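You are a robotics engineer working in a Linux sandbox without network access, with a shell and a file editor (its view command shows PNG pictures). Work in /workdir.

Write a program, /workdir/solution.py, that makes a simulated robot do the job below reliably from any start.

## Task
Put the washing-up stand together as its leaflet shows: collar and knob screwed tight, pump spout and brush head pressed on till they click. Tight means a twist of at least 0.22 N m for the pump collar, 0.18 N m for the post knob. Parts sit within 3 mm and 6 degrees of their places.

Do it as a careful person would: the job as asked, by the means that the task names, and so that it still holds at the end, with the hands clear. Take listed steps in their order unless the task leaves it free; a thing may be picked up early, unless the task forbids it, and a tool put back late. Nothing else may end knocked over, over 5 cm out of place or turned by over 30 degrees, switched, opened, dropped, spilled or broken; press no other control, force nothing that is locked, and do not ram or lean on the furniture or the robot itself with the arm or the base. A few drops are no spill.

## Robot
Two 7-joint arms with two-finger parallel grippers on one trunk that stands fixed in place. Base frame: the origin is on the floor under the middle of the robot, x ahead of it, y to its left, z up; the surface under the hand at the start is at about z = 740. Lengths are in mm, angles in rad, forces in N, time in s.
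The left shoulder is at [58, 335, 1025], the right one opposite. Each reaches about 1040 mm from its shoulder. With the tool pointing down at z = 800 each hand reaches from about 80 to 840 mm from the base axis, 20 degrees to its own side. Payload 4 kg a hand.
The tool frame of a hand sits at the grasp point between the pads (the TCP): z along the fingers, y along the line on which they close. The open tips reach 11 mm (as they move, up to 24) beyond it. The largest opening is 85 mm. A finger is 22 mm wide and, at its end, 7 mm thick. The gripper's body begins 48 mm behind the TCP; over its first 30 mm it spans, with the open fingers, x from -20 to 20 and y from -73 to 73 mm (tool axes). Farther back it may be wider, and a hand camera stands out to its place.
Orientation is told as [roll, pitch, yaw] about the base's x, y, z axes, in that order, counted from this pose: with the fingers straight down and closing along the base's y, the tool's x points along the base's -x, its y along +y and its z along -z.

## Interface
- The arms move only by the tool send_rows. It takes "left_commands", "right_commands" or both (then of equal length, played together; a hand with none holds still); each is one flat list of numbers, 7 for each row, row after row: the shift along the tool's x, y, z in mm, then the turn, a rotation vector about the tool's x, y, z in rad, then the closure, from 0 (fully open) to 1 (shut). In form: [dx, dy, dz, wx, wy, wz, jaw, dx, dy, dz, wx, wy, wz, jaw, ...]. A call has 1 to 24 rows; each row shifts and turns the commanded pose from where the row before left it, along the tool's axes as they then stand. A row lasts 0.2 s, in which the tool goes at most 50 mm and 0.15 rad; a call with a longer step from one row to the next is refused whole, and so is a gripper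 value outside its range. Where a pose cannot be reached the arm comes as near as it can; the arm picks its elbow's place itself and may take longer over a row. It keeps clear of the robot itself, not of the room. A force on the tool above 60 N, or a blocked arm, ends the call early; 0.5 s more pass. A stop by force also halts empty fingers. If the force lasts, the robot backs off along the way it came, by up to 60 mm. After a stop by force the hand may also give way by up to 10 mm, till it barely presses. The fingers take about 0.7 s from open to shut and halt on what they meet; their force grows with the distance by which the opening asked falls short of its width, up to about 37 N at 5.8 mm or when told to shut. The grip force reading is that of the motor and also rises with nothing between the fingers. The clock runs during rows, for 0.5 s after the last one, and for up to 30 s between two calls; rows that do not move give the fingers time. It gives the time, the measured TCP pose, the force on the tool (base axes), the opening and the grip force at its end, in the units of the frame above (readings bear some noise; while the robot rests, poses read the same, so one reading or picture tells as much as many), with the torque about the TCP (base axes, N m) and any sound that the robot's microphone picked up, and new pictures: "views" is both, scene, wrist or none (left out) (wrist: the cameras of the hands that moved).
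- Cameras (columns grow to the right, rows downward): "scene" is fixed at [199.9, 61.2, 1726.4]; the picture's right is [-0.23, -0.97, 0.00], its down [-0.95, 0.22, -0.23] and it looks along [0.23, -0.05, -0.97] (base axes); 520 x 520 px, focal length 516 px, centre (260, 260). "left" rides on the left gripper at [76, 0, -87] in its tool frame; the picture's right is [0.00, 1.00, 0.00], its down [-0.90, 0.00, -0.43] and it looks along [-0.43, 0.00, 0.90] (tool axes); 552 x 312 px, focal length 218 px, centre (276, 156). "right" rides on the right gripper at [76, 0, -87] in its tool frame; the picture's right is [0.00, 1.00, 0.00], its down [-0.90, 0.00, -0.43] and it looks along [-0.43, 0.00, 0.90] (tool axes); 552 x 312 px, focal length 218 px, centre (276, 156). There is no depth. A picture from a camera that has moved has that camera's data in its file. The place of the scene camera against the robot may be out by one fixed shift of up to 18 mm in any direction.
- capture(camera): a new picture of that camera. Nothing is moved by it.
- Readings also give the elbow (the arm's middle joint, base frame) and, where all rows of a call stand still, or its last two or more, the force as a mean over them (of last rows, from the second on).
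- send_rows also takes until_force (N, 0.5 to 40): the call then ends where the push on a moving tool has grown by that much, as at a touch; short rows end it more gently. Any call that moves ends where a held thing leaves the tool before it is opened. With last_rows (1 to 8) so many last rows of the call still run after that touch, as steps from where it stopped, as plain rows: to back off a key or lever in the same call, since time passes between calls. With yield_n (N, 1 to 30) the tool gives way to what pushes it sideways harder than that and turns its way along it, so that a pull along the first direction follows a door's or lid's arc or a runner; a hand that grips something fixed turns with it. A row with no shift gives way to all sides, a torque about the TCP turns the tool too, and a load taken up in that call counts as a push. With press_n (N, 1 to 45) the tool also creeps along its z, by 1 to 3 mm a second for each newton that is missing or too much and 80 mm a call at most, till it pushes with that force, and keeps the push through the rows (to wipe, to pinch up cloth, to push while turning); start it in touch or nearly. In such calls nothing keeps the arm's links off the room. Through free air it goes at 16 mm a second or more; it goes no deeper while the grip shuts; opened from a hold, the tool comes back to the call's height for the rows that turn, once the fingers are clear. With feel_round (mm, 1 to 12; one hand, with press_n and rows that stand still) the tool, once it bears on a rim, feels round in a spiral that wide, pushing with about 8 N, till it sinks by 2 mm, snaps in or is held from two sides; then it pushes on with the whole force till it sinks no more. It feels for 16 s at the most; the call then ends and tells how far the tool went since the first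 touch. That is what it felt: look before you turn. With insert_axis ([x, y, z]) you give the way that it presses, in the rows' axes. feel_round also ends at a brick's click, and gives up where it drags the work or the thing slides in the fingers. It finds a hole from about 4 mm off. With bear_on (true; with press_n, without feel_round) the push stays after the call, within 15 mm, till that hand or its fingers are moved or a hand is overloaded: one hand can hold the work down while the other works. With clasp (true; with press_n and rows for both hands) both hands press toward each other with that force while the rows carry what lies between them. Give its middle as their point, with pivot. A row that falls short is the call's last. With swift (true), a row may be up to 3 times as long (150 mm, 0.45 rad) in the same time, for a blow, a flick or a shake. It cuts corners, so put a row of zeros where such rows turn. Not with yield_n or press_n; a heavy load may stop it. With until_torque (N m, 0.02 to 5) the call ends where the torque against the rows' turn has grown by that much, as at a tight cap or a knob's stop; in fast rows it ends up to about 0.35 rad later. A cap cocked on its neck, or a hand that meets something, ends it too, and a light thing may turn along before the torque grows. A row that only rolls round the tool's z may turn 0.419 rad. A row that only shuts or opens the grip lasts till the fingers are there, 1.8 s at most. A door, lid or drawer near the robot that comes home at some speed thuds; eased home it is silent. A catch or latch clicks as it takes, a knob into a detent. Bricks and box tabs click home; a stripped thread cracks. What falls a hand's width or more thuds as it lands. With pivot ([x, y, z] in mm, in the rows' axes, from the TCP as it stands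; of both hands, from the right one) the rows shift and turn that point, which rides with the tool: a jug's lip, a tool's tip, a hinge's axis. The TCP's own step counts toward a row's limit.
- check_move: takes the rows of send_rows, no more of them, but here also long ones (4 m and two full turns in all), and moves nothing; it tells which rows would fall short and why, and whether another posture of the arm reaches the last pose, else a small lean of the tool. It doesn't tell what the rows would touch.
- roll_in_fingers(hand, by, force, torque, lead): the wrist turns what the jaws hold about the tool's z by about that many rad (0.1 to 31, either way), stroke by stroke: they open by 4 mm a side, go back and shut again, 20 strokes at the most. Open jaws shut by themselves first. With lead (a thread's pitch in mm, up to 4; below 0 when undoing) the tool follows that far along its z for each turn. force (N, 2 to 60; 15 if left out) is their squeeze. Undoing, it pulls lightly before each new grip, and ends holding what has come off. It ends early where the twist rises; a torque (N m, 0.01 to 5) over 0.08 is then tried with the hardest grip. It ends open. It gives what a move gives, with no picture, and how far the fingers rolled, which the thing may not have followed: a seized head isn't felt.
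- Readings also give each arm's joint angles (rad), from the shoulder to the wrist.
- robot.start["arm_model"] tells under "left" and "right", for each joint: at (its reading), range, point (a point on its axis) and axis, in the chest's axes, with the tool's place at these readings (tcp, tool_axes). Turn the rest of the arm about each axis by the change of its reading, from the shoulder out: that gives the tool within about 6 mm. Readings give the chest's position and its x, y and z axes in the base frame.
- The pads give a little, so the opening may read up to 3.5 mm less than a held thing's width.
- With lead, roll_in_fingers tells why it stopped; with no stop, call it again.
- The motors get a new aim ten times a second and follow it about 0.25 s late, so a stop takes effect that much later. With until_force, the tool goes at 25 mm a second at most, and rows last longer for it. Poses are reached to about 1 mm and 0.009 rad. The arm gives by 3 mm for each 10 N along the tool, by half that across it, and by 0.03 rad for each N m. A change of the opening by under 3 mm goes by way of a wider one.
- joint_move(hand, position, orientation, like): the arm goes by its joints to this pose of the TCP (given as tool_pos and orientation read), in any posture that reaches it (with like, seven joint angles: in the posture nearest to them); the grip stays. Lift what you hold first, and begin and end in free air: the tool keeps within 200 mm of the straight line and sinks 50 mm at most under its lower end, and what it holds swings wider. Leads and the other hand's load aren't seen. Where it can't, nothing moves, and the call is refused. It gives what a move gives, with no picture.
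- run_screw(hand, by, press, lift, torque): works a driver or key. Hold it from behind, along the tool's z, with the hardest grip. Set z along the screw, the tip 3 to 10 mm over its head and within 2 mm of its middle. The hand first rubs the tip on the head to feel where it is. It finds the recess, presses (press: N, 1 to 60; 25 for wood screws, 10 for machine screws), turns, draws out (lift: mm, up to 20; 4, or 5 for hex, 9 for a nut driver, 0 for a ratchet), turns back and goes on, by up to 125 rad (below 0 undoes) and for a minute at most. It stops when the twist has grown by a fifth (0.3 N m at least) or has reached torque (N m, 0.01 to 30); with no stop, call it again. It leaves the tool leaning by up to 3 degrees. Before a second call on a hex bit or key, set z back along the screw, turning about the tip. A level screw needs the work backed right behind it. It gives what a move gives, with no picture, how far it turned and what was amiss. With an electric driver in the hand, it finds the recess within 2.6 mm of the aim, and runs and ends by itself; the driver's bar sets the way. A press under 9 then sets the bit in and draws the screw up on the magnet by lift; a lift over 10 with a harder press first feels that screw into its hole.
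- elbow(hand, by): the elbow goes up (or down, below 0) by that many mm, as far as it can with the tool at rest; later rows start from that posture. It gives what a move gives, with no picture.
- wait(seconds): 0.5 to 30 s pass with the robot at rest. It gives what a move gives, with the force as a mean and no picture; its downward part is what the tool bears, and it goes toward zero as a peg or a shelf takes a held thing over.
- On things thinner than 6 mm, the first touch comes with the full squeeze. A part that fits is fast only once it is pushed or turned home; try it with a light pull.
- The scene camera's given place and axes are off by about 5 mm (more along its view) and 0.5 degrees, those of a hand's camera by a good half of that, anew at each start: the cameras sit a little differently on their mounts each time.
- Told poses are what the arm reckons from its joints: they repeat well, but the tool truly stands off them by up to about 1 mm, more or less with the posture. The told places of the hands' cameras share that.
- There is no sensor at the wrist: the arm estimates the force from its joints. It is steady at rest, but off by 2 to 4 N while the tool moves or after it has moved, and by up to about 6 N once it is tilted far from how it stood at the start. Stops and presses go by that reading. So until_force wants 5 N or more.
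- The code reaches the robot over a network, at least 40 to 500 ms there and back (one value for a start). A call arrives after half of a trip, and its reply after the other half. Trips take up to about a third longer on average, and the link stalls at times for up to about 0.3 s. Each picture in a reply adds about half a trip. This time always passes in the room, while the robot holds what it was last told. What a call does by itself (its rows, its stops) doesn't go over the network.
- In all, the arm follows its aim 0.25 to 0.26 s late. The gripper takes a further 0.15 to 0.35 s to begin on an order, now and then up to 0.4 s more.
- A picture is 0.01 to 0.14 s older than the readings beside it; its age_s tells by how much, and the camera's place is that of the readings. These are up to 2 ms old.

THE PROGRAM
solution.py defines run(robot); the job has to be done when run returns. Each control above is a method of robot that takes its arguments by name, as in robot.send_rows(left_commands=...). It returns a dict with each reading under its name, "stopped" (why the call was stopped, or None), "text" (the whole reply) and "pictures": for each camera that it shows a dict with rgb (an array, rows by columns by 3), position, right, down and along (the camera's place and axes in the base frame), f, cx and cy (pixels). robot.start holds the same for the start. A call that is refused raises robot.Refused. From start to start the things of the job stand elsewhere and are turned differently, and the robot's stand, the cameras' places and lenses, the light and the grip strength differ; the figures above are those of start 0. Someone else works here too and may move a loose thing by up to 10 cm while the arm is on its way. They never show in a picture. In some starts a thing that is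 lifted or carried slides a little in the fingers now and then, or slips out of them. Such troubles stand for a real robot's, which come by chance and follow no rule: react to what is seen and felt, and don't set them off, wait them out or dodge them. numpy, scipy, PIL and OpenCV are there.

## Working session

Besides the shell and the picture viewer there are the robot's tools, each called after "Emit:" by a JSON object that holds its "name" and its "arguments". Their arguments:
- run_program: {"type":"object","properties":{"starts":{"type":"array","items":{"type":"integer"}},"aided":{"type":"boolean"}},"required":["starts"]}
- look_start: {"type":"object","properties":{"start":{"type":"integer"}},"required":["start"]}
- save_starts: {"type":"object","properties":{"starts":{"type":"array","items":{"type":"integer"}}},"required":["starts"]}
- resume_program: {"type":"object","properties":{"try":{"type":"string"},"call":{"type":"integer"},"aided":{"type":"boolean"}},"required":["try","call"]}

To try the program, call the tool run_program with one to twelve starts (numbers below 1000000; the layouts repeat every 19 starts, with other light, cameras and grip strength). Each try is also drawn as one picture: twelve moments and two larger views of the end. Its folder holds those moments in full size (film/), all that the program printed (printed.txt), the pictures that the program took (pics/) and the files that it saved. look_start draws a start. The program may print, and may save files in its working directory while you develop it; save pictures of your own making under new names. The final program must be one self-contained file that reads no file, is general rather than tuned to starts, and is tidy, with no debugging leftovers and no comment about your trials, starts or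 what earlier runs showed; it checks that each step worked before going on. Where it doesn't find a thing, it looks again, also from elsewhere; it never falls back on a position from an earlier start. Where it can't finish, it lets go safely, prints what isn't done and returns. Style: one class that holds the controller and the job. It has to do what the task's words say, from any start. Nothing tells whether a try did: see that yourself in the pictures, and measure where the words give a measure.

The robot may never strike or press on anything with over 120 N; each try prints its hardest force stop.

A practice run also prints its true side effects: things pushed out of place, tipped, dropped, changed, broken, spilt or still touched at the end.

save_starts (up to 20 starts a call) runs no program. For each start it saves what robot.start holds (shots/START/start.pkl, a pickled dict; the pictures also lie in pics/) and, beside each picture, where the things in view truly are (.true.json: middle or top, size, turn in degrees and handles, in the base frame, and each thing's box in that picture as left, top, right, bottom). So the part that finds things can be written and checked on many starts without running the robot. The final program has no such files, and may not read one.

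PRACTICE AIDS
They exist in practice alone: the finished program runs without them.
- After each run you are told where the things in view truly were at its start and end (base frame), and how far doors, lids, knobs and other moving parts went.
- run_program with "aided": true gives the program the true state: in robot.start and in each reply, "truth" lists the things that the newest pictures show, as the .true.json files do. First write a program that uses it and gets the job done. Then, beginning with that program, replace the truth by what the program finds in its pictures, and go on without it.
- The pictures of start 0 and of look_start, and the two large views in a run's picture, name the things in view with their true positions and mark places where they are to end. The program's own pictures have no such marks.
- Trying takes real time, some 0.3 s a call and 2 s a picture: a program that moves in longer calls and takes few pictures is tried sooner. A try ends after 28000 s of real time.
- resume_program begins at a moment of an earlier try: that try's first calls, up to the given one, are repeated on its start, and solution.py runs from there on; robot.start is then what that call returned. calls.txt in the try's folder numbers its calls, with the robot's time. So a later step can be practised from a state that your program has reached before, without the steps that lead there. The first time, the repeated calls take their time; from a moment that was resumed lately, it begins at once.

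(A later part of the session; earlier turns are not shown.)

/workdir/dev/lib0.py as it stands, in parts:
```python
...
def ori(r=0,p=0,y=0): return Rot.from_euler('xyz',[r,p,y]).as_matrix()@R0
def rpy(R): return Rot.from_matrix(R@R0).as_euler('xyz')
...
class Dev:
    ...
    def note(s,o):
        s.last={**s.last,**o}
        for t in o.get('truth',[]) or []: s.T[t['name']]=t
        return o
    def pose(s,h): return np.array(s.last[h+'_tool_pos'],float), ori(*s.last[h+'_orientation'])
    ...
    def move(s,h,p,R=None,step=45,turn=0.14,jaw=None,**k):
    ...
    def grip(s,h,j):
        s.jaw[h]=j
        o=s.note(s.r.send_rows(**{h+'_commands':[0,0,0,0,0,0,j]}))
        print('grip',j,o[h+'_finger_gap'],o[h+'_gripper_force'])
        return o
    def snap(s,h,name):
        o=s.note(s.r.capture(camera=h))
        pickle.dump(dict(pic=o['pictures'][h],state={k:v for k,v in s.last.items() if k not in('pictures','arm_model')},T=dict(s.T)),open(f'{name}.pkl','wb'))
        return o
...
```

Emit:
{"name": "run_program", "arguments": {"starts": [17], "aided": true}}

```text
start 17: the program ran to its end; ended at 25 s after 25 calls; force stops 0; side effects: none; picture: runs/003_start17/film.png
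truly, at the start (base frame, mm): stand base middle [471.0, 112.0, 753.0], turned -89.0 degrees; soap flask middle [491.0, 427.0, 787.0], turned 75.0 degrees; pump insert middle [499.0, -155.0, 798.0], turned -73.0 degrees; sponge grid middle [329.0, 178.0, 748.0], turned 35.0 degrees; brush pot middle [612.0, 103.0, 761.0], turned -12.0 degrees; brush handle middle [414.0, -302.0, 801.0], turned -56.0 degrees; square post middle [516.0, -208.0, 867.0], turned -73.0 degrees; cloth bar middle [324.0, -138.0, 753.0], turned -84.0 degrees; pump collar middle [477.0, 308.0, 748.0], turned -72.0 degrees; pump spout middle [610.0, 218.0, 752.0], turned -29.0 degrees; brush head middle [391.0, -208.0, 758.0], turned 141.0 degrees; post knob middle [361.0, 62.0, 749.0], turned 156.0 degrees; packing block middle [507.0, -181.0, 775.0], turned -73.0 degrees; link piece middle [595.0, -245.0, 747.0], turned -90.0 degrees; stand leaflet middle [773.0, 29.0, 873.0], turned -84.0 degrees; power block middle [665.0, -247.0, 751.0], turned -90.0 degrees
truly, at the end (base frame, mm): stand base middle [471.0, 112.0, 753.0], turned -89.0 degrees; soap flask middle [491.0, 427.0, 787.0], turned 75.0 degrees; pump insert middle [499.0, -155.0, 798.0], turned -73.0 degrees; sponge grid middle [329.0, 178.0, 748.0], turned 35.0 degrees; brush pot middle [612.0, 103.0, 761.0], turned -12.0 degrees; brush handle middle [414.0, -302.0, 801.0], turned -56.0 degrees; square post middle [516.0, -208.0, 867.0], turned -73.0 degrees; cloth bar middle [324.0, -138.0, 753.0], turned -84.0 degrees; pump collar middle [477.0, 308.0, 748.0], turned -72.0 degrees; pump spout middle [610.0, 218.0, 752.0], turned -29.0 degrees; brush head middle [391.0, -208.0, 758.0], turned 141.0 degrees; post knob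 middle [361.0, 62.0, 749.0], turned 156.0 degrees; stand leaflet middle [773.0, 29.0, 873.0], turned -84.0 degrees; packing block middle [507.0, -181.0, 775.0], turned -73.0 degrees; power block middle [665.0, -247.0, 751.0], turned -90.0 degrees; link piece middle [595.0, -245.0, 747.0], turned -90.0 degrees
.8 ] err [-16.67 164.74  -0.4 ] [ 0.11 -0.18 -1.35] F [-1.0, 1.6, 0.3] t 23.1
move left [ 693.43 -130.19  858.8 ] err [-19.23 164.59  -0.6 ] [ 0.2  -0.17 -1.28] F [-0.8, 1.4, 0.8] t 24.5
taken
{'stopped': None, 'taken': '', 'truth': [{'name': 'stand base', 'centre': [471.0, 112.0, 753.0], 'size': [250.0, 120.0, 26.0], 'yaw': -89.0, 'tilt': 0, 'foot_top_z': [740.0, 766.0]}, {'name': 'soap flask', 'centre': [491.0, 427.0, 787.0], 'size': [52.0, 52.0, 94.0], 'yaw': 75.0, 'tilt': 0, 'foot_top_z': [740.0, 834.0]}, {'name': 'pump insert', 'centre': [499.0, -155.0, 798.0], 'size': [28.0, 28.0, 108.0], 'yaw': -73.0, 'tilt': 0, 'foot_top_z': [744.0, 852.0]}, {'name': 'sponge grid', 'centre': [329.0, 178.0, 748.0], 'size': [72.0, 48.0, 16.0], 'yaw': 35.0, 'tilt': 0, 'foot_top_z': [740.0, 756.0]}, {'name': 'brush pot', 'centre': [612.0, 103.0, 761.0], 'size': [46.0, 46.0, 42.0], 'yaw': -12.0, 'tilt': 0, 'foot_top_z': [740.0, 782.0]}, {'name': 'brush handle', 'centre': [414.0, -302.0, 801.0], 'size': [30.0, 30.0, 121.0], 'yaw': -56.0, 'tilt': 0, 'foot_top_z': [740.0, 861.0]}, {'name': 'square post', 'centre': [516.0, -208.0, 867.0], 'size': [16.0, 16.0, 194.0], 'yaw': -73.0, 'tilt': 0, 'foot_top_z': [770.0, 964.0]}, {'name': 'cloth bar', 'centre': [324.0, -138.0, 753.0], 'size': [150.0, 22.0, 26.0], 'yaw': -84.0, 'tilt': 0, 'foot_top_z': [740.0, 766.0]}, {'name': 'pump collar', 'centre': [477.0, 308.0, 748.0], 'size': [39.0, 39.0, 16.0], 'yaw': -72.0, 'tilt': 0, 'foot_top_z':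 [740.0, 756.0]}, {'name': 'pump spout', 'centre': [610.0, 218.0, 752.0], 'size': [24.0, 48.0, 24.0], 'yaw': -29.0, 'tilt': 0, 'foot_top_z': [740.0, 764.0]}, {'name': 'brush head', 'centre': [391.0, -208.0, 758.0], 'size': [43.0, 43.0, 36.0], 'yaw': 141.0, 'tilt': 0, 'foot_top_z': [740.0, 776.0]}, {'name': 'post knob', 'centre': [361.0, 62.0, 749.0], 'size': [27.0, 27.0, 19.0], 'yaw': 156.0, 'tilt': 0, 'foot_top_z': [740.0, 759.0]}, {'name': 'stand leaflet', 'centre': [773.0, 29.0, 873.0], 'size': [420.0, 193.0, 265.0], 'yaw': -84.0, 'tilt': 0, 'foot_top_z': [740.0, 1005.0]}, {'name': 'packing block', 'centre': [507.0, -181.0, 775.0], 'size': [104.0, 48.0, 70.0], 'yaw': -73.0, 'tilt': 0, 'foot_top_z': [740.0, 810.0]}, {'name': 'power block', 'centre': [665.0, -247.0, 751.0], 'size': [41.0, 28.0, 22.0], 'yaw': -90.0, 'tilt': 0, 'foot_top_z': [740.0, 762.0]}, {'name': 'link piece', 'centre': [595.0, -245.0, 747.0], 'size': [28.0, 18.0, 14.0], 'yaw': -90.0, 'tilt': 0, 'foot_top_z': [740.0, 754.0]}]}
```

```bash
cd /workdir/runs/003_start17; ls . pics; cut -c1-300 printed.txt; head -30 calls.txt | cut -c1-300
```

```text
.:
calls.txt
film
film.png
leaf0.pkl
leaf1.pkl
leaf10.pkl
leaf11.pkl
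leaf2.pkl
leaf3.pkl
leaf4.pkl
leaf5.pkl
leaf6.pkl
leaf7.pkl
leaf8.pkl
leaf9.pkl
pics
printed.txt
solution.py

pics:
000_left.json
000_left.png
000_right.json
000_right.png
000_scene.json
000_scene.png
003_left.json
003_left.png
006_left.json
006_left.png
008_left.json
008_left.png
010_left.json
010_left.png
013_left.json
013_left.png
015_left.json
015_left.png
017_left.json
017_left.png
020_left.json
020_left.png
022_left.json
022_left.png
025_left.json
025_left.png
027_left.json
027_left.png
029_left.json
029_left.png
/workdir/runs/003_start17 ['.link', 'solution.py', 'printed.txt', 'pics']
[{'name': 'stand base', 'centre': [471.0, 112.0, 753.0], 'size': [250.0, 120.0, 26.0], 'yaw': -89.0, 'tilt': 0, 'foot_top_z': [740.0, 766.0]}, {'name': 'soap flask', 'centre': [491.0, 427.0, 787.0], 'size': [52.0, 52.0, 94.0], 'yaw': 75.0, 'tilt': 0, 'foot_top_z': [740.0, 834.0]}, {'name': 'pump ins
move right [ 400 -300 1100] err [-0.4  0.   0.3] [ 0.11 -0.11  0.  ] F [1.1, 0.6, -0.2] t 1.9
move left [728.7  175.17 991.3 ] err [-0.3   0.63  0.3 ] [-0.01  0.1  -0.1 ] F [-0.7, -0.2, 1.1] t 4.7
move left [739.15  75.72 991.3 ] err [0.45 0.78 0.8 ] [ 0.05 -0.01  0.11] F [-0.8, 1.4, -0.6] t 6.2
move left [749.61 -23.73 991.3 ] err [-7.81 72.73  0.3 ] [ 0.19 -0.11 -0.25] F [-2.4, 2.3, 1.0] t 7.6
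move left [ 760.06 -123.19  991.3 ] err [-19.66 161.59   0.1 ] [ 0.1  -0.06 -1.35] F [-1.5, 0.8, 0.9] t 8.6
move left [695.39 171.67 925.05] err [-11.49 161.63  -0.35] [ 0.02 -0.18 -1.36] F [-2.0, 2.5, 0.2] t 11.5
move left [705.84  72.22 925.05] err [-15.24 162.98  -1.05] [ 0.02 -0.18 -1.36] F [0.3, 0.9, -0.4] t 13.7
move left [716.29 -27.24 925.05] err [-16.79 162.74   0.25] [ 0.2  -0.17 -1.28] F [0.1, 1.0, 0.2] t 15.1
move left [ 726.74 -126.69  925.05] err [-19.94 162.79  -0.65] [ 0.2  -0.17 -1.28] F [0.0, 1.4, 1.4] t 16.5
move left [662.07 168.17 858.8 ] err [-11.27 163.13  -1.1 ] [ 0.02 -0.18 -1.42] F [0.2, 1.1, -0.1] t 19.5
move left [672.52  68.71 858.8 ] err [-14.52 165.09  -1.  ] [-0.07 -0.19 -1.49] F [-0.3, 1.1, 0.6] t 21.7
move left [682.97 -30.74 858.8 ] err [-16.67 164.74  -0.4 ] [ 0.11 -0.18 -1.35] F [-1.0, 1.6, 0.3] t 23.1
move left [ 693.43 -130.19  858.8 ] err [-19.23 164.59  -0.6 ] [ 0.2  -0.17 -1.28] F [-0.8, 1.4, 0.8] t 24.5
taken
{'stopped': None, 'taken': '', 'truth': [{'name': 'stand base', 'centre': [471.0, 112.0, 753.0], 'size': [250.0, 120.0, 26.0], 'yaw': -89.0, 'tilt': 0, 'foot_top_z': [740.0, 766.0]}, {'name': 'soap flask', 'centre': [491.0, 427.0, 787.0], 'size': [52.0, 52.0, 94.0], 'yaw': 75.0, 'tilt': 0, 'foot_top
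1 1.9 s send_rows
2 4.7 s send_rows
3 4.8 s capture
4 6.2 s send_rows
5 6.3 s capture
6 7.6 s send_rows
7 7.7 s capture
8 8.6 s send_rows
9 8.7 s capture
10 11.5 s send_rows
11 11.7 s capture
12 13.7 s send_rows
13 13.8 s capture
14 15.1 s send_rows
15 15.2 s capture
16 16.5 s send_rows
17 16.7 s capture
18 19.5 s send_rows
19 19.6 s capture
20 21.7 s send_rows
21 21.8 s capture
22 23.1 s send_rows
23 23.2 s capture
24 24.5 s send_rows
25 24.6 s capture
```

View /workdir/runs/003_start17/film.png

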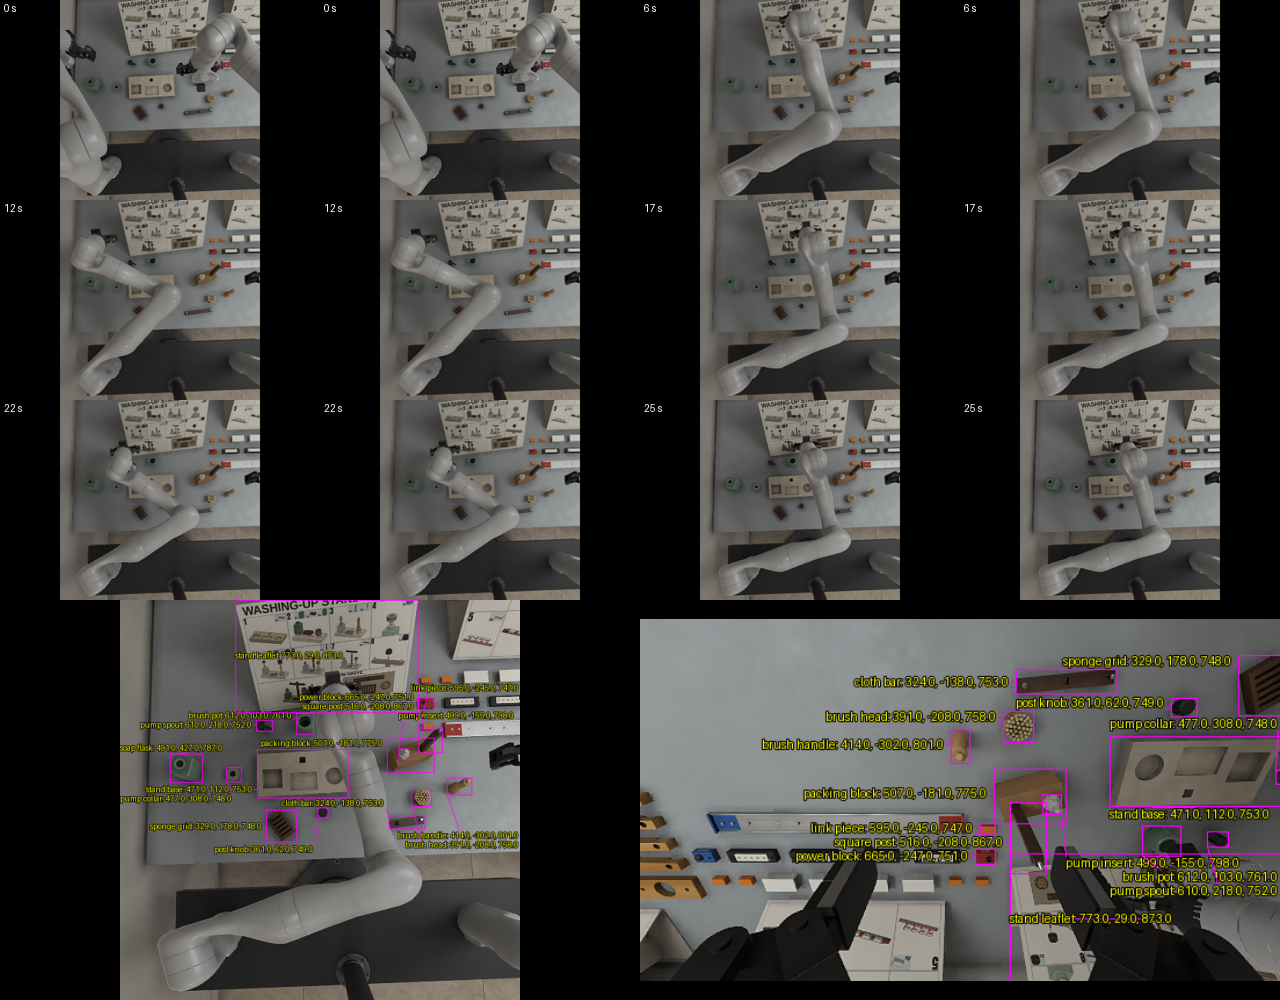

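```bash
cd /workdir/runs/003_start17; python3 -c "
import pickle,cv2,numpy as np
ims=[]
for k in range(12):
    d=pickle.load(open(f'leaf{k}.pkl','rb')); s=d['state']
    print(k,s['left_tool_pos'],s['left_joint angles'],s['left_elbow'],s['right_elbow'])
    ims.append(cv2.resize(d['pic']['rgb'][::-1,::-1,::-1],None,fx=2.8,fy=2.8,interpolation=cv2.INTER_CUBIC))
cv2.imwrite('/tmp/a.png',np.vstack([ims[0][200:],ims[3][200:]]))
cv2.imwrite('/tmp/b.png',np.vstack([ims[6][200:],ims[7][200:]]))
"
```

```text
0 [728.4, 175.8, 991.6] [0.939, 0.791, 1.124, 1.47, -0.846, 0.696, -2.937] [245.9, 91.0, 1317.0] [89.8, -337.0, 1443.9]
1 [739.6, 76.5, 992.1] [1.084, 1.073, 1.489, 1.257, -1.117, 1.004, -3.065] [244.0, 6.0, 1219.8] [89.8, -337.0, 1443.9]
2 [741.8, 49.0, 991.6] [1.058, 1.36, 1.976, 1.187, -1.566, 1.375, -3.061] [275.1, -22.8, 1106.9] [89.8, -337.0, 1443.9]
3 [740.4, 38.4, 991.4] [1.058, 1.381, 2.014, 1.178, -1.607, 1.405, -3.063] [276.0, -24.1, 1098.9] [89.8, -337.0, 1443.9]
4 [683.9, 333.3, 924.7] [0.794, 1.375, 1.887, 1.84, -1.84, 1.463, -2.149] [359.8, 45.0, 1101.1] [89.8, -337.0, 1443.9]
5 [690.6, 235.2, 924.0] [0.974, 1.419, 1.918, 1.772, -1.789, 1.398, -2.395] [306.1, -7.0, 1081.8] [89.8, -337.0, 1443.9]
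6 [699.5, 135.5, 925.3] [1.101, 1.459, 1.944, 1.618, -1.723, 1.351, -2.683] [262.2, -37.0, 1065.1] [89.8, -337.0, 1443.9]
7 [706.8, 36.1, 924.4] [1.169, 1.487, 1.963, 1.395, -1.653, 1.33, -2.986] [237.0, -50.8, 1054.0] [89.8, -337.0, 1443.9]
8 [650.8, 331.3, 857.7] [0.834, 1.499, 1.826, 2.012, -1.976, 1.471, -2.047] [352.0, 28.0, 1049.0] [89.8, -337.0, 1443.9]
9 [658.0, 233.8, 857.8] [1.037, 1.531, 1.845, 1.939, -1.911, 1.368, -2.307] [286.2, -25.0, 1035.0] [89.8, -337.0, 1443.9]
10 [666.3, 134.0, 858.4] [1.185, 1.562, 1.864, 1.784, -1.819, 1.288, -2.615] [230.9, -55.1, 1023.0] [89.8, -337.0, 1443.9]
11 [674.2, 34.4, 858.2] [1.267, 1.58, 1.881, 1.559, -1.714, 1.244, -2.934] [199.0, -67.0, 1015.0] [89.8, -337.0, 1443.9]
```

View /tmp/a.png

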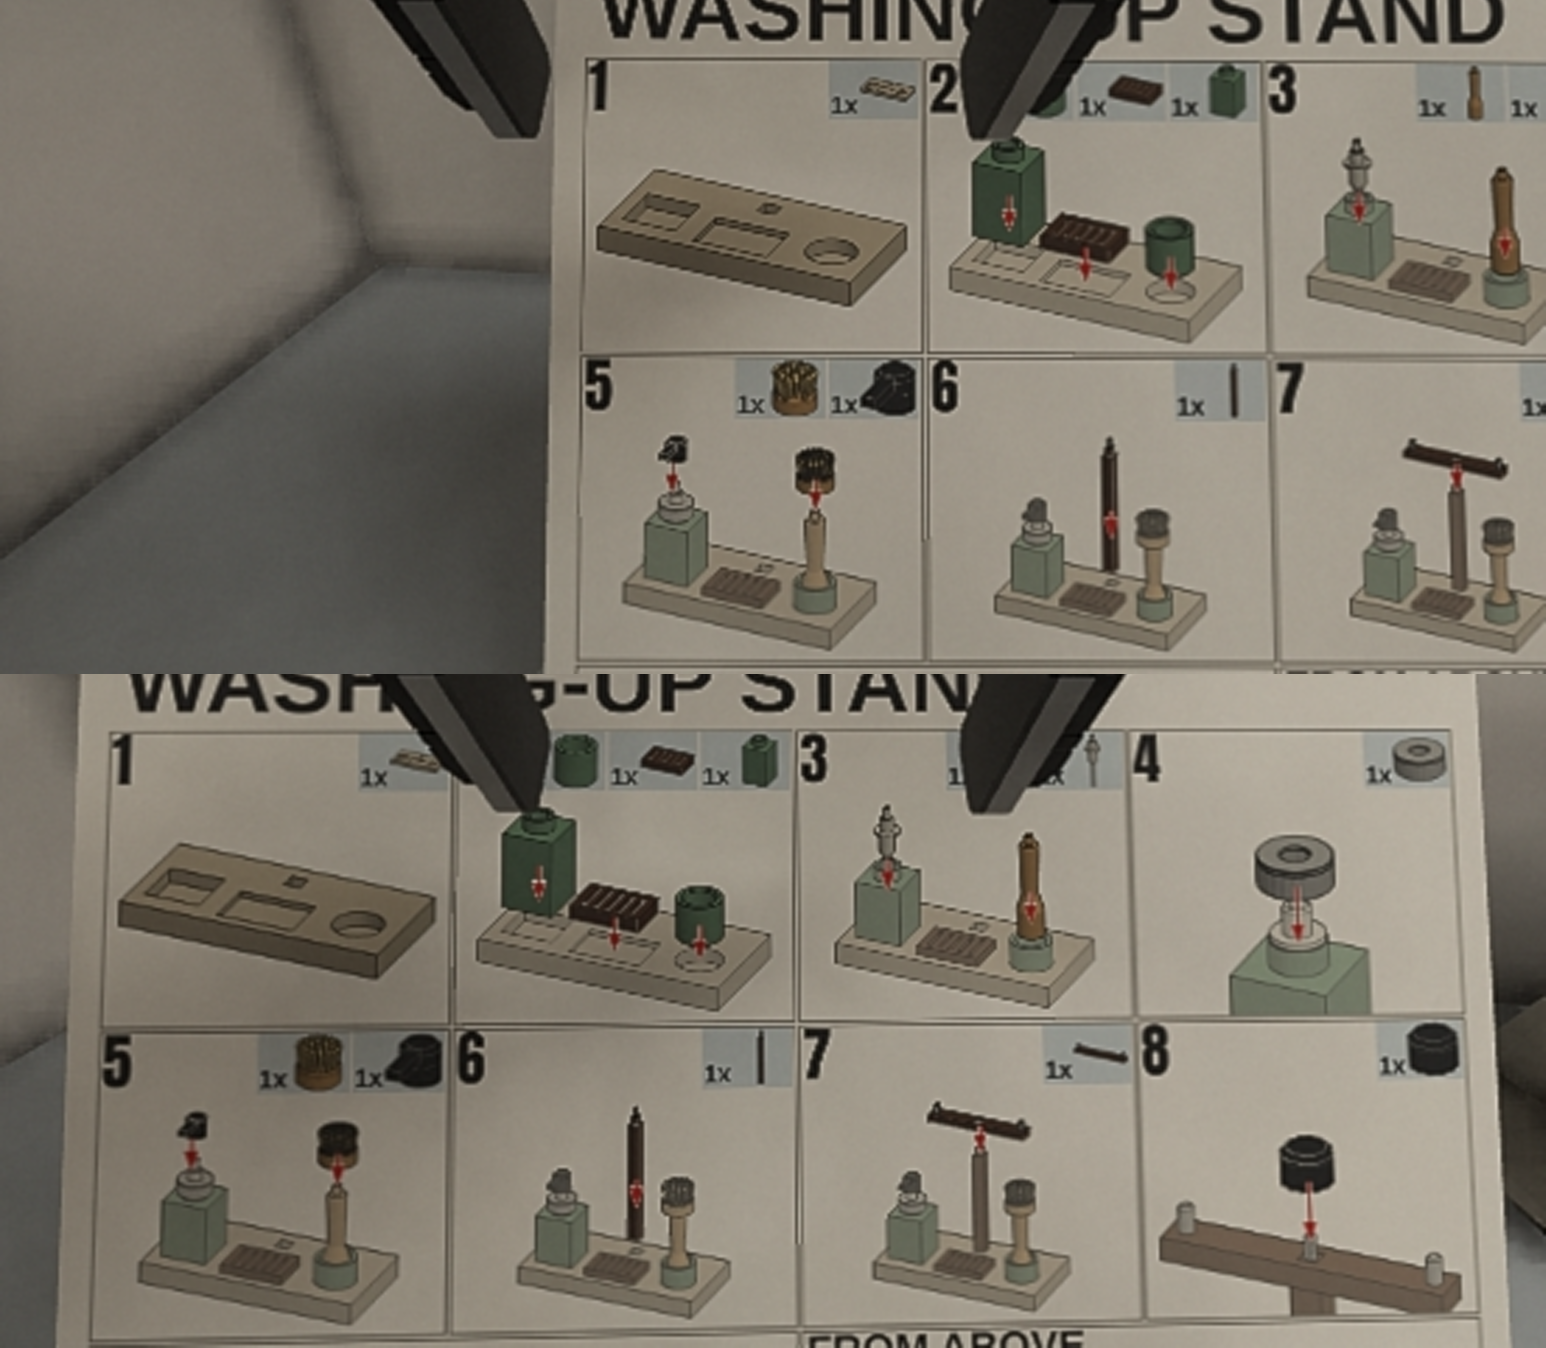

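View /tmp/b.png

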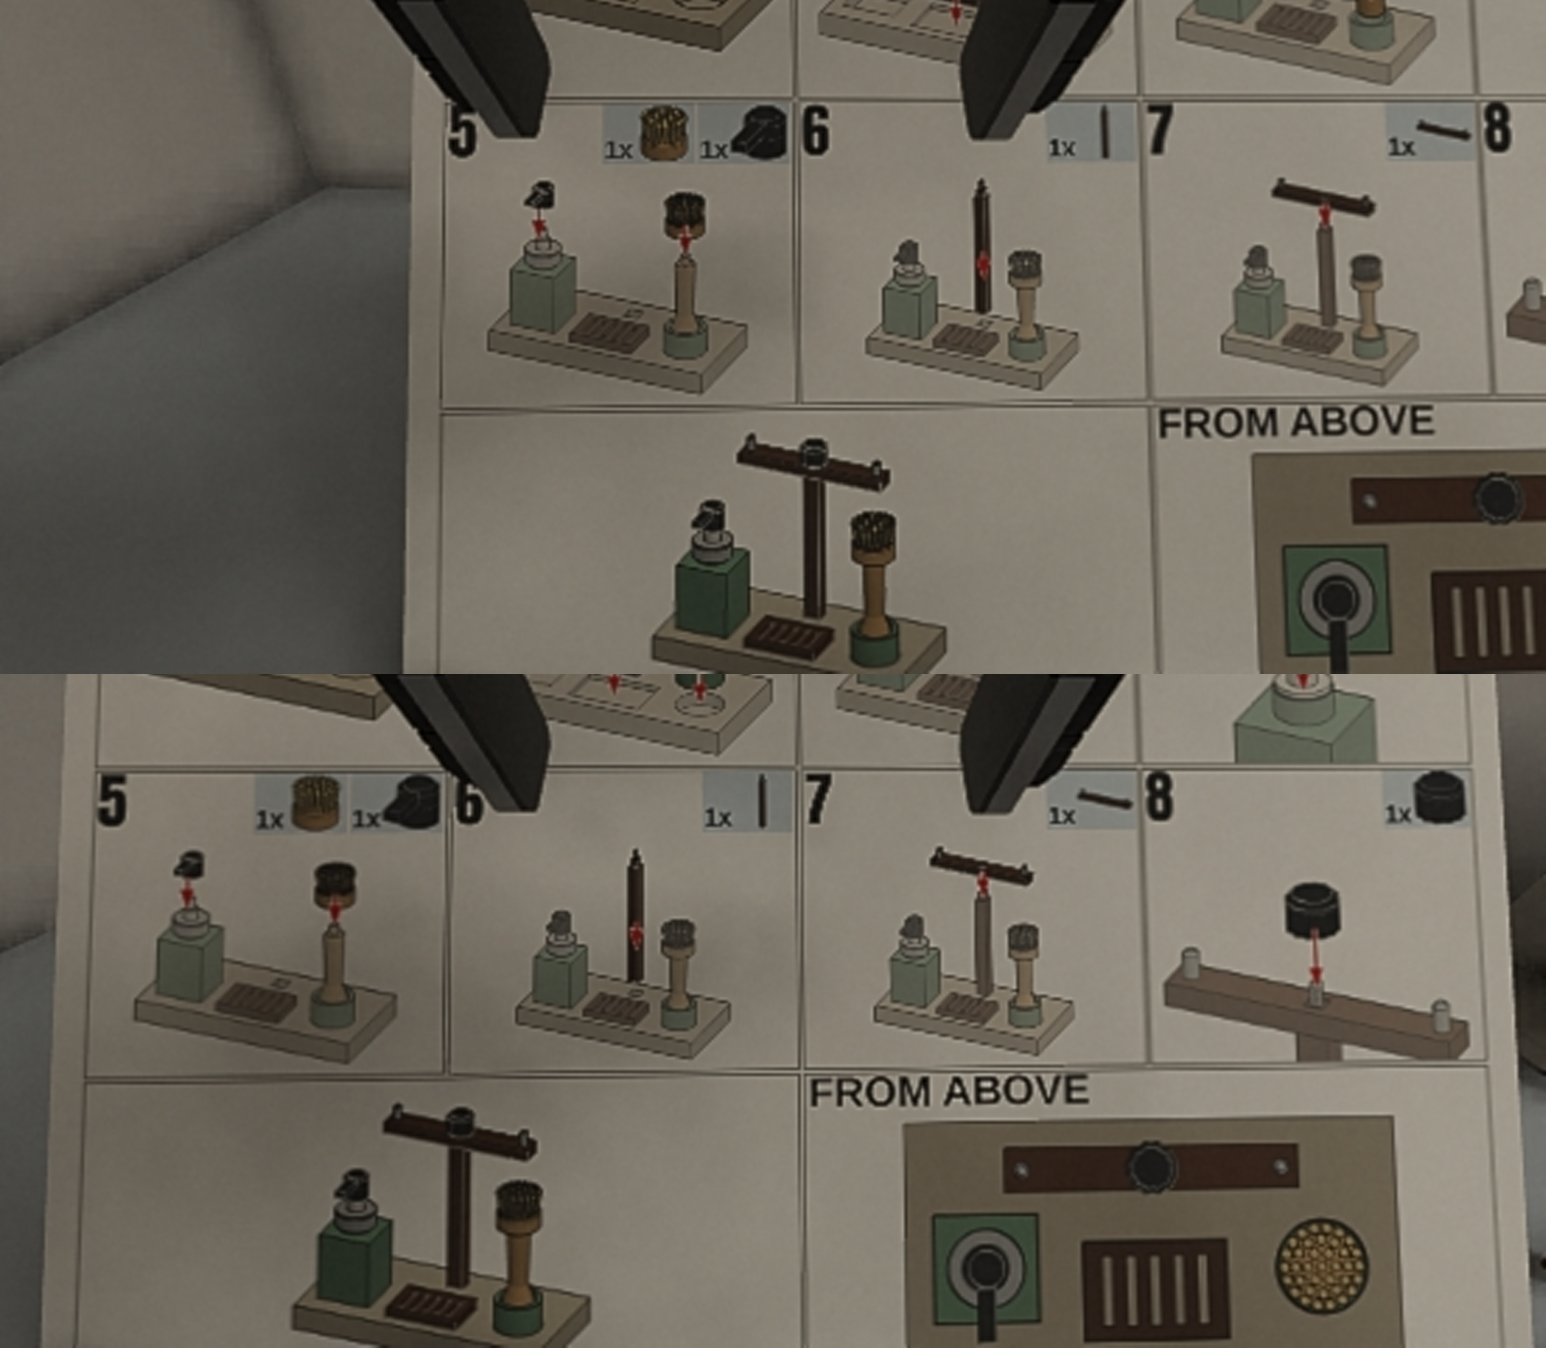

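```bash
cd /workdir
cat >> dev/lib0.py <<'E'
    def heading(s,h,p): return np.arctan2(p[1]-(330 if h=='left' else -330),p[0]-60)
    def psi(s,h,p,yaw): return (yaw-s.heading(h,p))%(2*np.pi)
    def like(s,h,p,yaw):
        hd=s.heading(h,p); ps=s.psi(h,p,yaw); sg=-1 if h=='left' else 1
        return [sg*hd,0.5,0,1.5,0,1.15,sg*(ps-np.pi)]
    def jm(s,h,p,R,like=None):
        k={} if like is None else {'like':[float(x) for x in like]}
        o=s.note(s.r.joint_move(hand=h,position=[float(x) for x in p],orientation=[float(x) for x in rpy(R)],**k))
        s.cmd[h]=(np.array(p,float),R)
        q,Q=s.pose(h)
        print('jm',h,np.array(p),'err',q-p,Rot.from_matrix(Q@R.T).as_rotvec()/D,o[h+'_joint angles'],o['stopped'],'t',o['time_s'])
        return o
    def goto(s,h,p,yaw,**k):
        p=np.array(p,float); p0,Ra=s.cmd[h]; y0=rpy(Ra)[2]
        a=s.heading(h,p0)+s.psi(h,p0,y0); b=s.heading(h,p)+s.psi(h,p,yaw)
        if abs(b-a)>3: s.move(h,(p+p0)/2,ori(0,0,(a+b)/2))
        return s.move(h,p,ori(0,0,b),**k)
E
cat dev/lib0.py - > solution.py <<'E'
def run(robot):
    d=Dev(robot); T=dict(d.T)
    spec={'soap flask':(805,52,90),'pump collar':(760,39,30),'pump spout':(764,24,180),'sponge grid':(760,48,180),'post knob':(763,27,30),'cloth bar':(763,22,180),
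          'brush handle':(835,20,30),'brush pot':(775,46,30),'brush head':(760,43,30),'square post':(930,16,90),'pump insert':(845,14,30)}
    for h,names in (('left',['soap flask','pump collar','pump spout','sponge grid','post knob','cloth bar']),('right',['brush handle','brush pot','brush head','square post','pump insert'])):
        v='right' if h=='left' else 'left'; sg=1 if h=='left' else -1
        z=np.array([0,sg,0.]); x=np.array([1.,0,0]); RV=np.column_stack([x,np.cross(z,x),z])
        S=np.array([500,0,1060.])
        def view(dist,zc): return np.array([S[0],S[1]-sg*dist,zc])-RV@np.array([76,0,-87.])
        d.jm(h,[400,sg*330,1050],ori(0,0,np.pi),d.like(h,[400,sg*330,1050],np.pi))
        d.jm(v,view(300,1040),RV)
        for n in names:
            t=T[n]; zg,w,sym=spec[n]; c=np.array(t['centre']); yw=t['yaw']*D; key=n.split()[1]
            if key=='spout':
                c[:2]+=12*np.array([-np.sin(yw),np.cos(yw)]); yw+=np.pi/2
            if key in('insert','post'): sym=180
            yw=min([yw+k*sym*D for k in range(360//sym)],key=lambda y:abs(d.psi(h,c,y)-np.pi))
            if key=='insert': yw=t['yaw']*D
            d.jaw[h]=1-(w+22)/85
            d.goto(h,[c[0],c[1],1050],yw)
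            d.move(h,[c[0],c[1],t['foot_top_z'][1]+35]); d.snap(h,key+'_a')
            d.move(h,[c[0],c[1],zg],step=15); d.snap(h,key+'_b')
            d.grip(h,1)
            d.move(h,[c[0],c[1],1060],step=30); d.snap(h,key+'_c')
            d.goto(h,S,sg*np.pi/2)
            zb=S[2]-(zg-t['foot_top_z'][0]); zt=S[2]+t['foot_top_z'][1]-zg
            d.move(v,view(100 if t['size'][2]>60 or key=='bar' else 80,(zb+zt)/2-8)); d.snap(v,key+'_d')
            d.move(v,view(60,zb-48)); d.snap(v,key+'_e')
            d.move(v,view(300,1040))
            d.goto(h,[c[0],c[1],1060],yw)
            d.move(h,[c[0],c[1],zg+10],step=30)
            d.move(h,[c[0],c[1],zg],step=5,until_force=8)
            d.grip(h,1-(w+22)/85)
            d.move(h,[c[0],c[1],1050])
E
```

```text
(no output)
```

Emit:
{"name": "run_program", "arguments": {"starts": [9], "aided": true}}

```text
start 9: the program ran to its end; ended at 316 s after 213 calls; force stops 1, the hardest at 76 N; side effects: none; picture: runs/004_start9/film.png
truly, at the start (base frame, mm): stand base middle [467.0, 109.0, 753.0], turned -89.0 degrees; soap flask middle [322.0, 260.0, 787.0], turned -107.0 degrees; pump insert middle [493.0, -85.0, 798.0], turned -89.0 degrees; sponge grid middle [623.0, 117.0, 748.0], turned -150.0 degrees; brush pot middle [334.0, -113.0, 761.0], turned 73.0 degrees; brush handle middle [286.0, -193.0, 801.0], turned 20.0 degrees; square post middle [495.0, -141.0, 867.0], turned -89.0 degrees; cloth bar middle [370.0, 35.0, 753.0], turned -90.0 degrees; pump collar middle [532.0, 319.0, 748.0], turned -131.0 degrees; pump spout middle [329.0, 142.0, 752.0], turned -4.0 degrees; brush head middle [373.0, -188.0, 758.0], turned 17.0 degrees; post knob middle [295.0, 21.0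, 749.0], turned 43.0 degrees; packing block middle [494.0, -113.0, 775.0], turned -89.0 degrees; link piece middle [595.0, -245.0, 747.0], turned -90.0 degrees
truly, at the end (base frame, mm): stand base middle [467.0, 109.0, 753.0], turned -89.0 degrees; soap flask middle [322.0, 259.0, 787.0], turned -107.0 degrees; pump insert middle [495.0, -82.0, 798.0], turned -89.0 degrees; sponge grid middle [623.0, 117.0, 748.0], turned -150.0 degrees; brush pot middle [335.0, -113.0, 761.0], turned 76.0 degrees; brush handle middle [286.0, -193.0, 801.0], turned 20.0 degrees; square post middle [496.0, -138.0, 867.0], turned -89.0 degrees; cloth bar middle [368.0, 37.0, 753.0], turned -90.0 degrees; pump spout middle [328.0, 141.0, 752.0], turned -3.0 degrees; brush head middle [374.0, -189.0, 758.0], turned 17.0 degrees; post knob middle [294.0, 21.0, 749.0], turned 55.0 degrees; packing block middle [495.0, -110.0, 775.0], turned -89.0 degrees; link piece middle [595.0, -245.0, 747.0], turned -90.0 degrees; power block middle [665.0, -247.0, 751.0], turned -90.0 degrees; stand leaflet middle [801.0, 44.0, 873.0], turned -85.0 degrees; link piece middle [735.0, -250.0, 747.0], turned -90.0 degrees
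0.29 -0.05  0.02] F [-0.9, 0.3, -0.4] t 272.1
move right [ 495. -141.  999.] err [ 0.  -1.4 -0.3] [ 0.17 -0.17 -0.1 ] F [-0.2, 1.8, 0.9] t 273.1
move right [ 495. -141.  930.] err [-0.3 -0.8 -0.4] [ 0.17 -0.05 -0.1 ] F [0.2, 1.3, 0.1] t 274.9
grip 1 16.0 25.7
move right [ 495. -141. 1060.] err [-0.1 -0.9  0.5] [ 0.29 -0.17 -0.21] F [0.0, 0.9, -2.5] t 278.3
move right [ 500.    0. 1060.] err [-0.3 -0.4 -0.2] [0.17 0.   0.27] F [-0.7, 0.5, 0.1] t 280.1
move left [424.  13. 989.] err [-90.5 -31.4 -25.3] [  6.04  -3.26 -15.35] F [-2.6, 1.8, 0.2] t 281.7
move left [424. -27. 852.] err [-90.7 -15.8 -29.5] [  6.1   -3.25 -15.18] F [-0.6, 2.1, 1.5] t 283.4
move left [ 424.  213. 1040.] err [-42.5 -43.5  -2.9] [  6.51  -3.29 -14.94] F [-2.3, 0.9, 1.2] t 285.7
move right [ 495. -141. 1060.] err [-0.8 -1.4  0.2] [ 0.4  -0.17 -0.1 ] F [1.1, 2.9, -1.1] t 287.1
move right [ 495. -141.  940.] err [-0.4 -0.7  0.2] [ 0.18 -0.23 -0.1 ] F [-0.5, 1.1, 0.4] t 288.5
move right [ 495. -141.  930.] err [ 0.3 -0.6  0. ] [ 0.18 -0.23  0.02] F [-0.2, 1.4, 0.5] t 289.6
grip 0.5529411764705883 38.1 0.0
move right [ 495. -141. 1050.] err [-0.8 -1.3  0.6] [ 0.29 -0.22 -0.1 ] F [-0.9, 1.3, -1.4] t 292.4
move right [ 493.  -85. 1050.] err [ 0.6 -0.7  0.1] [0.11 0.   0.02] F [-0.2, 1.4, -0.1] t 294.2
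move right [493. -85. 887.] err [ 0.9 -0.6 -0.4] [0.11 0.12 0.02] F [-0.1, -0.5, 1.0] t 295.6
move right [493. -85. 845.] err [ 5.8 -0.9 32.9] [-2.66 -2.05 -0.16] F [-3.5, -6.1, 56.5] t 297.0
grip 1 0.0 21.1
move right [ 493.  -85. 1060.] err [ 0.1 -1.   0. ] [ 0.18 -0.28 -0.21] F [-0.6, 1.4, -0.1] t 301.0
move right [ 500.    0. 1060.] err [ 0.4 -1.2  0.3] [-0.11  0.17 -0.18] F [-0.4, 0.4, 0.3] t 302.2
move left [ 424.   13. 1005.] err [-91.9 -32.3 -25.1] [  6.1   -3.26 -15.23] F [-2.3, 1.7, 0.8] t 304.0
move left [424. -27. 911.] err [-94.8 -21.9 -29. ] [  6.1   -3.25 -15.12] F [-0.9, 1.2, 1.1] t 305.6
move left [ 424.  213. 1040.] err [-42.4 -43.8  -2.3] [  6.45  -3.29 -14.94] F [-1.8, 2.0, 2.9] t 307.8
move right [ 493.  -85. 1060.] err [-0.6 -1.  -0.3] [ 0.52 -0.11 -0.21] F [-0.4, 1.4, -0.4] t 308.8
move right [493. -85. 855.] err [ 4.4  0.6 23.5] [-1.98 -1.52 -0.18] F [-1.0, -2.5, 42.3] t 310.9
STOP stopped in row 2 (right hand): the force on the tool changed by as much as was asked; the commanded pose now lies on the row's line, as far along as the tool got
grip 0.5764705882352941 36.0 0.0
move right [ 493.  -85. 1050.] err [ 0.3 -1.3 -1.2] [ 0.17  0.12 -0.01] F [0.1, 1.0, 0.0] t 315.6
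```

```bash
cd /workdir/runs/004_start9; grep -v '^move' printed.txt | cut -c1-220; grep '^move' printed.txt | awk 'NR<16' ; cat > /workdir/dev/mont.py <<'E'
import pickle,cv2,numpy as np,sys
def load(f): return pickle.load(open(f,'rb'))
def mont(ims,cols,out):
    h=max(i.shape[0] for i in ims); w=max(i.shape[1] for i in ims); rows=-(-len(ims)//cols)
    M=np.zeros((rows*h,cols*w,3),np.uint8)
    for k,i in enumerate(ims): M[k//cols*h:k//cols*h+i.shape[0],k%cols*w:k%cols*w+i.shape[1]]=i
    cv2.imwrite(out,M[:,:,::-1])
def gam(im,g=0.7): return (255*(im/255.)**g).astype(np.uint8)
E
python3 -c "
import sys; sys.path.insert(0,'/workdir/dev')
from mont import *
ims=[]
for k in ['flask','collar','spout','grid','knob','bar']:
    for s in 'cde': ims.append(gam(load(f'{k}_{s}.pkl')['pic']['rgb']))
mont(ims,3,'/tmp/a.png')
"
```

```text
jm left [ 400  330 1050] err [-0.5 -0.2 -0.2] [ 0.   -0.17  0.03] [-0.321, 0.099, -0.353, 1.749, 0.037, 1.295, -0.04] None t 9.2
jm right [ 424. -213. 1040.] err [0.4 0.4 0. ] [ 0.01 -0.11 -0.21] [-0.724, 0.798, -0.339, 1.977, -1.04, 1.553, 1.114] None t 14.0
grip 1 52.0 26.0
STOP stopped in row 3 (right hand): the force on the tool passed its limit at 76 N (the readings are from after the stop); the commanded pose is now the measured one
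STOP stopped in row 2 (left hand): the force on the tool changed by as much as was asked; the commanded pose now lies on the row's line, as far along as the tool got
grip 0.12941176470588234 74.8 0.1
grip 1 38.8 25.2
grip 0.2823529411764706 60.9 0.0
grip 1 24.0 25.5
grip 0.45882352941176474 46.1 0.0
grip 1 47.9 25.4
grip 0.17647058823529416 70.0 0.1
grip 1 26.9 26.2
grip 0.42352941176470593 49.6 0.1
grip 1 21.9 25.7
grip 0.48235294117647054 44.4 0.1
jm right [ 400 -330 1050] err [-0.3 -0.4  0.3] [ 0.11  0.17 -0.21] [-0.326, 0.106, -0.356, 1.742, 0.037, 1.304, -0.04] None t 184.4
jm left [ 424.  213. 1040.] err [-41.8 -44.3  -2.8] [  6.16  -3.26 -15.12] [-0.555, 0.735, -0.332, 1.923, -0.916, 1.574, 1.073] stopped (left hand): the arm was blocked (upper arm on something outside); the commanded pos
grip 1 21.2 26.1
grip 0.5058823529411764 42.3 0.1
grip 1 45.6 25.9
STOP stopped in row 2 (right hand): the force on the tool changed by as much as was asked; the commanded pose now lies on the row's line, as far along as the tool got
grip 0.19999999999999996 68.9 0.0
grip 1 42.0 25.9
grip 0.23529411764705888 65.3 0.1
grip 1 16.0 25.7
grip 0.5529411764705883 38.1 0.0
grip 1 0.0 21.1
STOP stopped in row 2 (right hand): the force on the tool changed by as much as was asked; the commanded pose now lies on the row's line, as far along as the tool got
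grip 0.5764705882352941 36.0 0.0
move left [ 322.  260. 1050.] err [-1.1  0.2  0.1] [ 0.19 -0.18 -0.17] F [0.1, 0.6, 2.1] t 15.2
move left [322. 260. 869.] err [0.  0.2 0.4] [-0.04  0.25  0.01] F [0.4, -1.8, 0.4] t 16.9
move left [322. 260. 805.] err [-0.4  0.2 -0.1] [-0.08  0.14  0.01] F [1.2, 0.2, 1.5] t 18.7
move left [ 322.  260. 1060.] err [-0.4  0.9 -0.1] [-0.08  0.14  0.01] F [0.5, 0.9, -4.8] t 23.0
move left [ 500.    0. 1060.] err [-0.2 -0.  -1.1] [ 0.11 -0.23  0.13] F [0.3, -0.1, -2.3] t 26.0
move right [ 424.  -13. 1034.] err [ 0.1 -0.1  0.1] [ 0.01 -0.11 -0.09] F [2.2, -5.0, 0.2] t 27.8
move right [ 424. -213. 1040.] err [ 2.4 -2.5 -8. ] [2.06 1.28 0.41] F [1.0, -2.3, -0.9] t 31.8
move left [ 322.  260. 1060.] err [-1.6 -0.5 -0.7] [ 0.24 -0.19  0.41] F [0.8, 0.7, -2.7] t 34.4
move left [322. 260. 815.] err [-1.4 -0.1 -0.1] [ 0.24 -0.19  0.18] F [1.0, -0.1, -2.2] t 36.8
move left [ 322.  260. 1050.] err [-0.4  0.7 -0.2] [-0.05 -0.16 -0.06] F [0.5, 0.1, 0.5] t 41.2
move left [ 532.  319. 1050.] err [-0.1 -0.1 -0.6] [-0.14  0.2  -0.21] F [0.7, 0.1, 1.1] t 43.0
move left [532. 319. 791.] err [ 0.1 -0.4  0.2] [-0.08  0.19 -0.21] F [0.5, 0.2, 1.9] t 44.8
move left [532. 319. 760.] err [-0.1  0.2 -0.3] [-0.08  0.19 -0.09] F [0.0, 0.6, 1.6] t 46.2
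move left [ 532.  319. 1060.] err [-0.7  0.1  0.2] [-0.11  0.02 -0.15] F [-0.2, 0.6, -0.3] t 50.8
move left [ 500.    0. 1060.] err [-0.8  0.2  0. ] [0.11 0.   0.13] F [1.4, 0.6, 0.5] t 53.6
```

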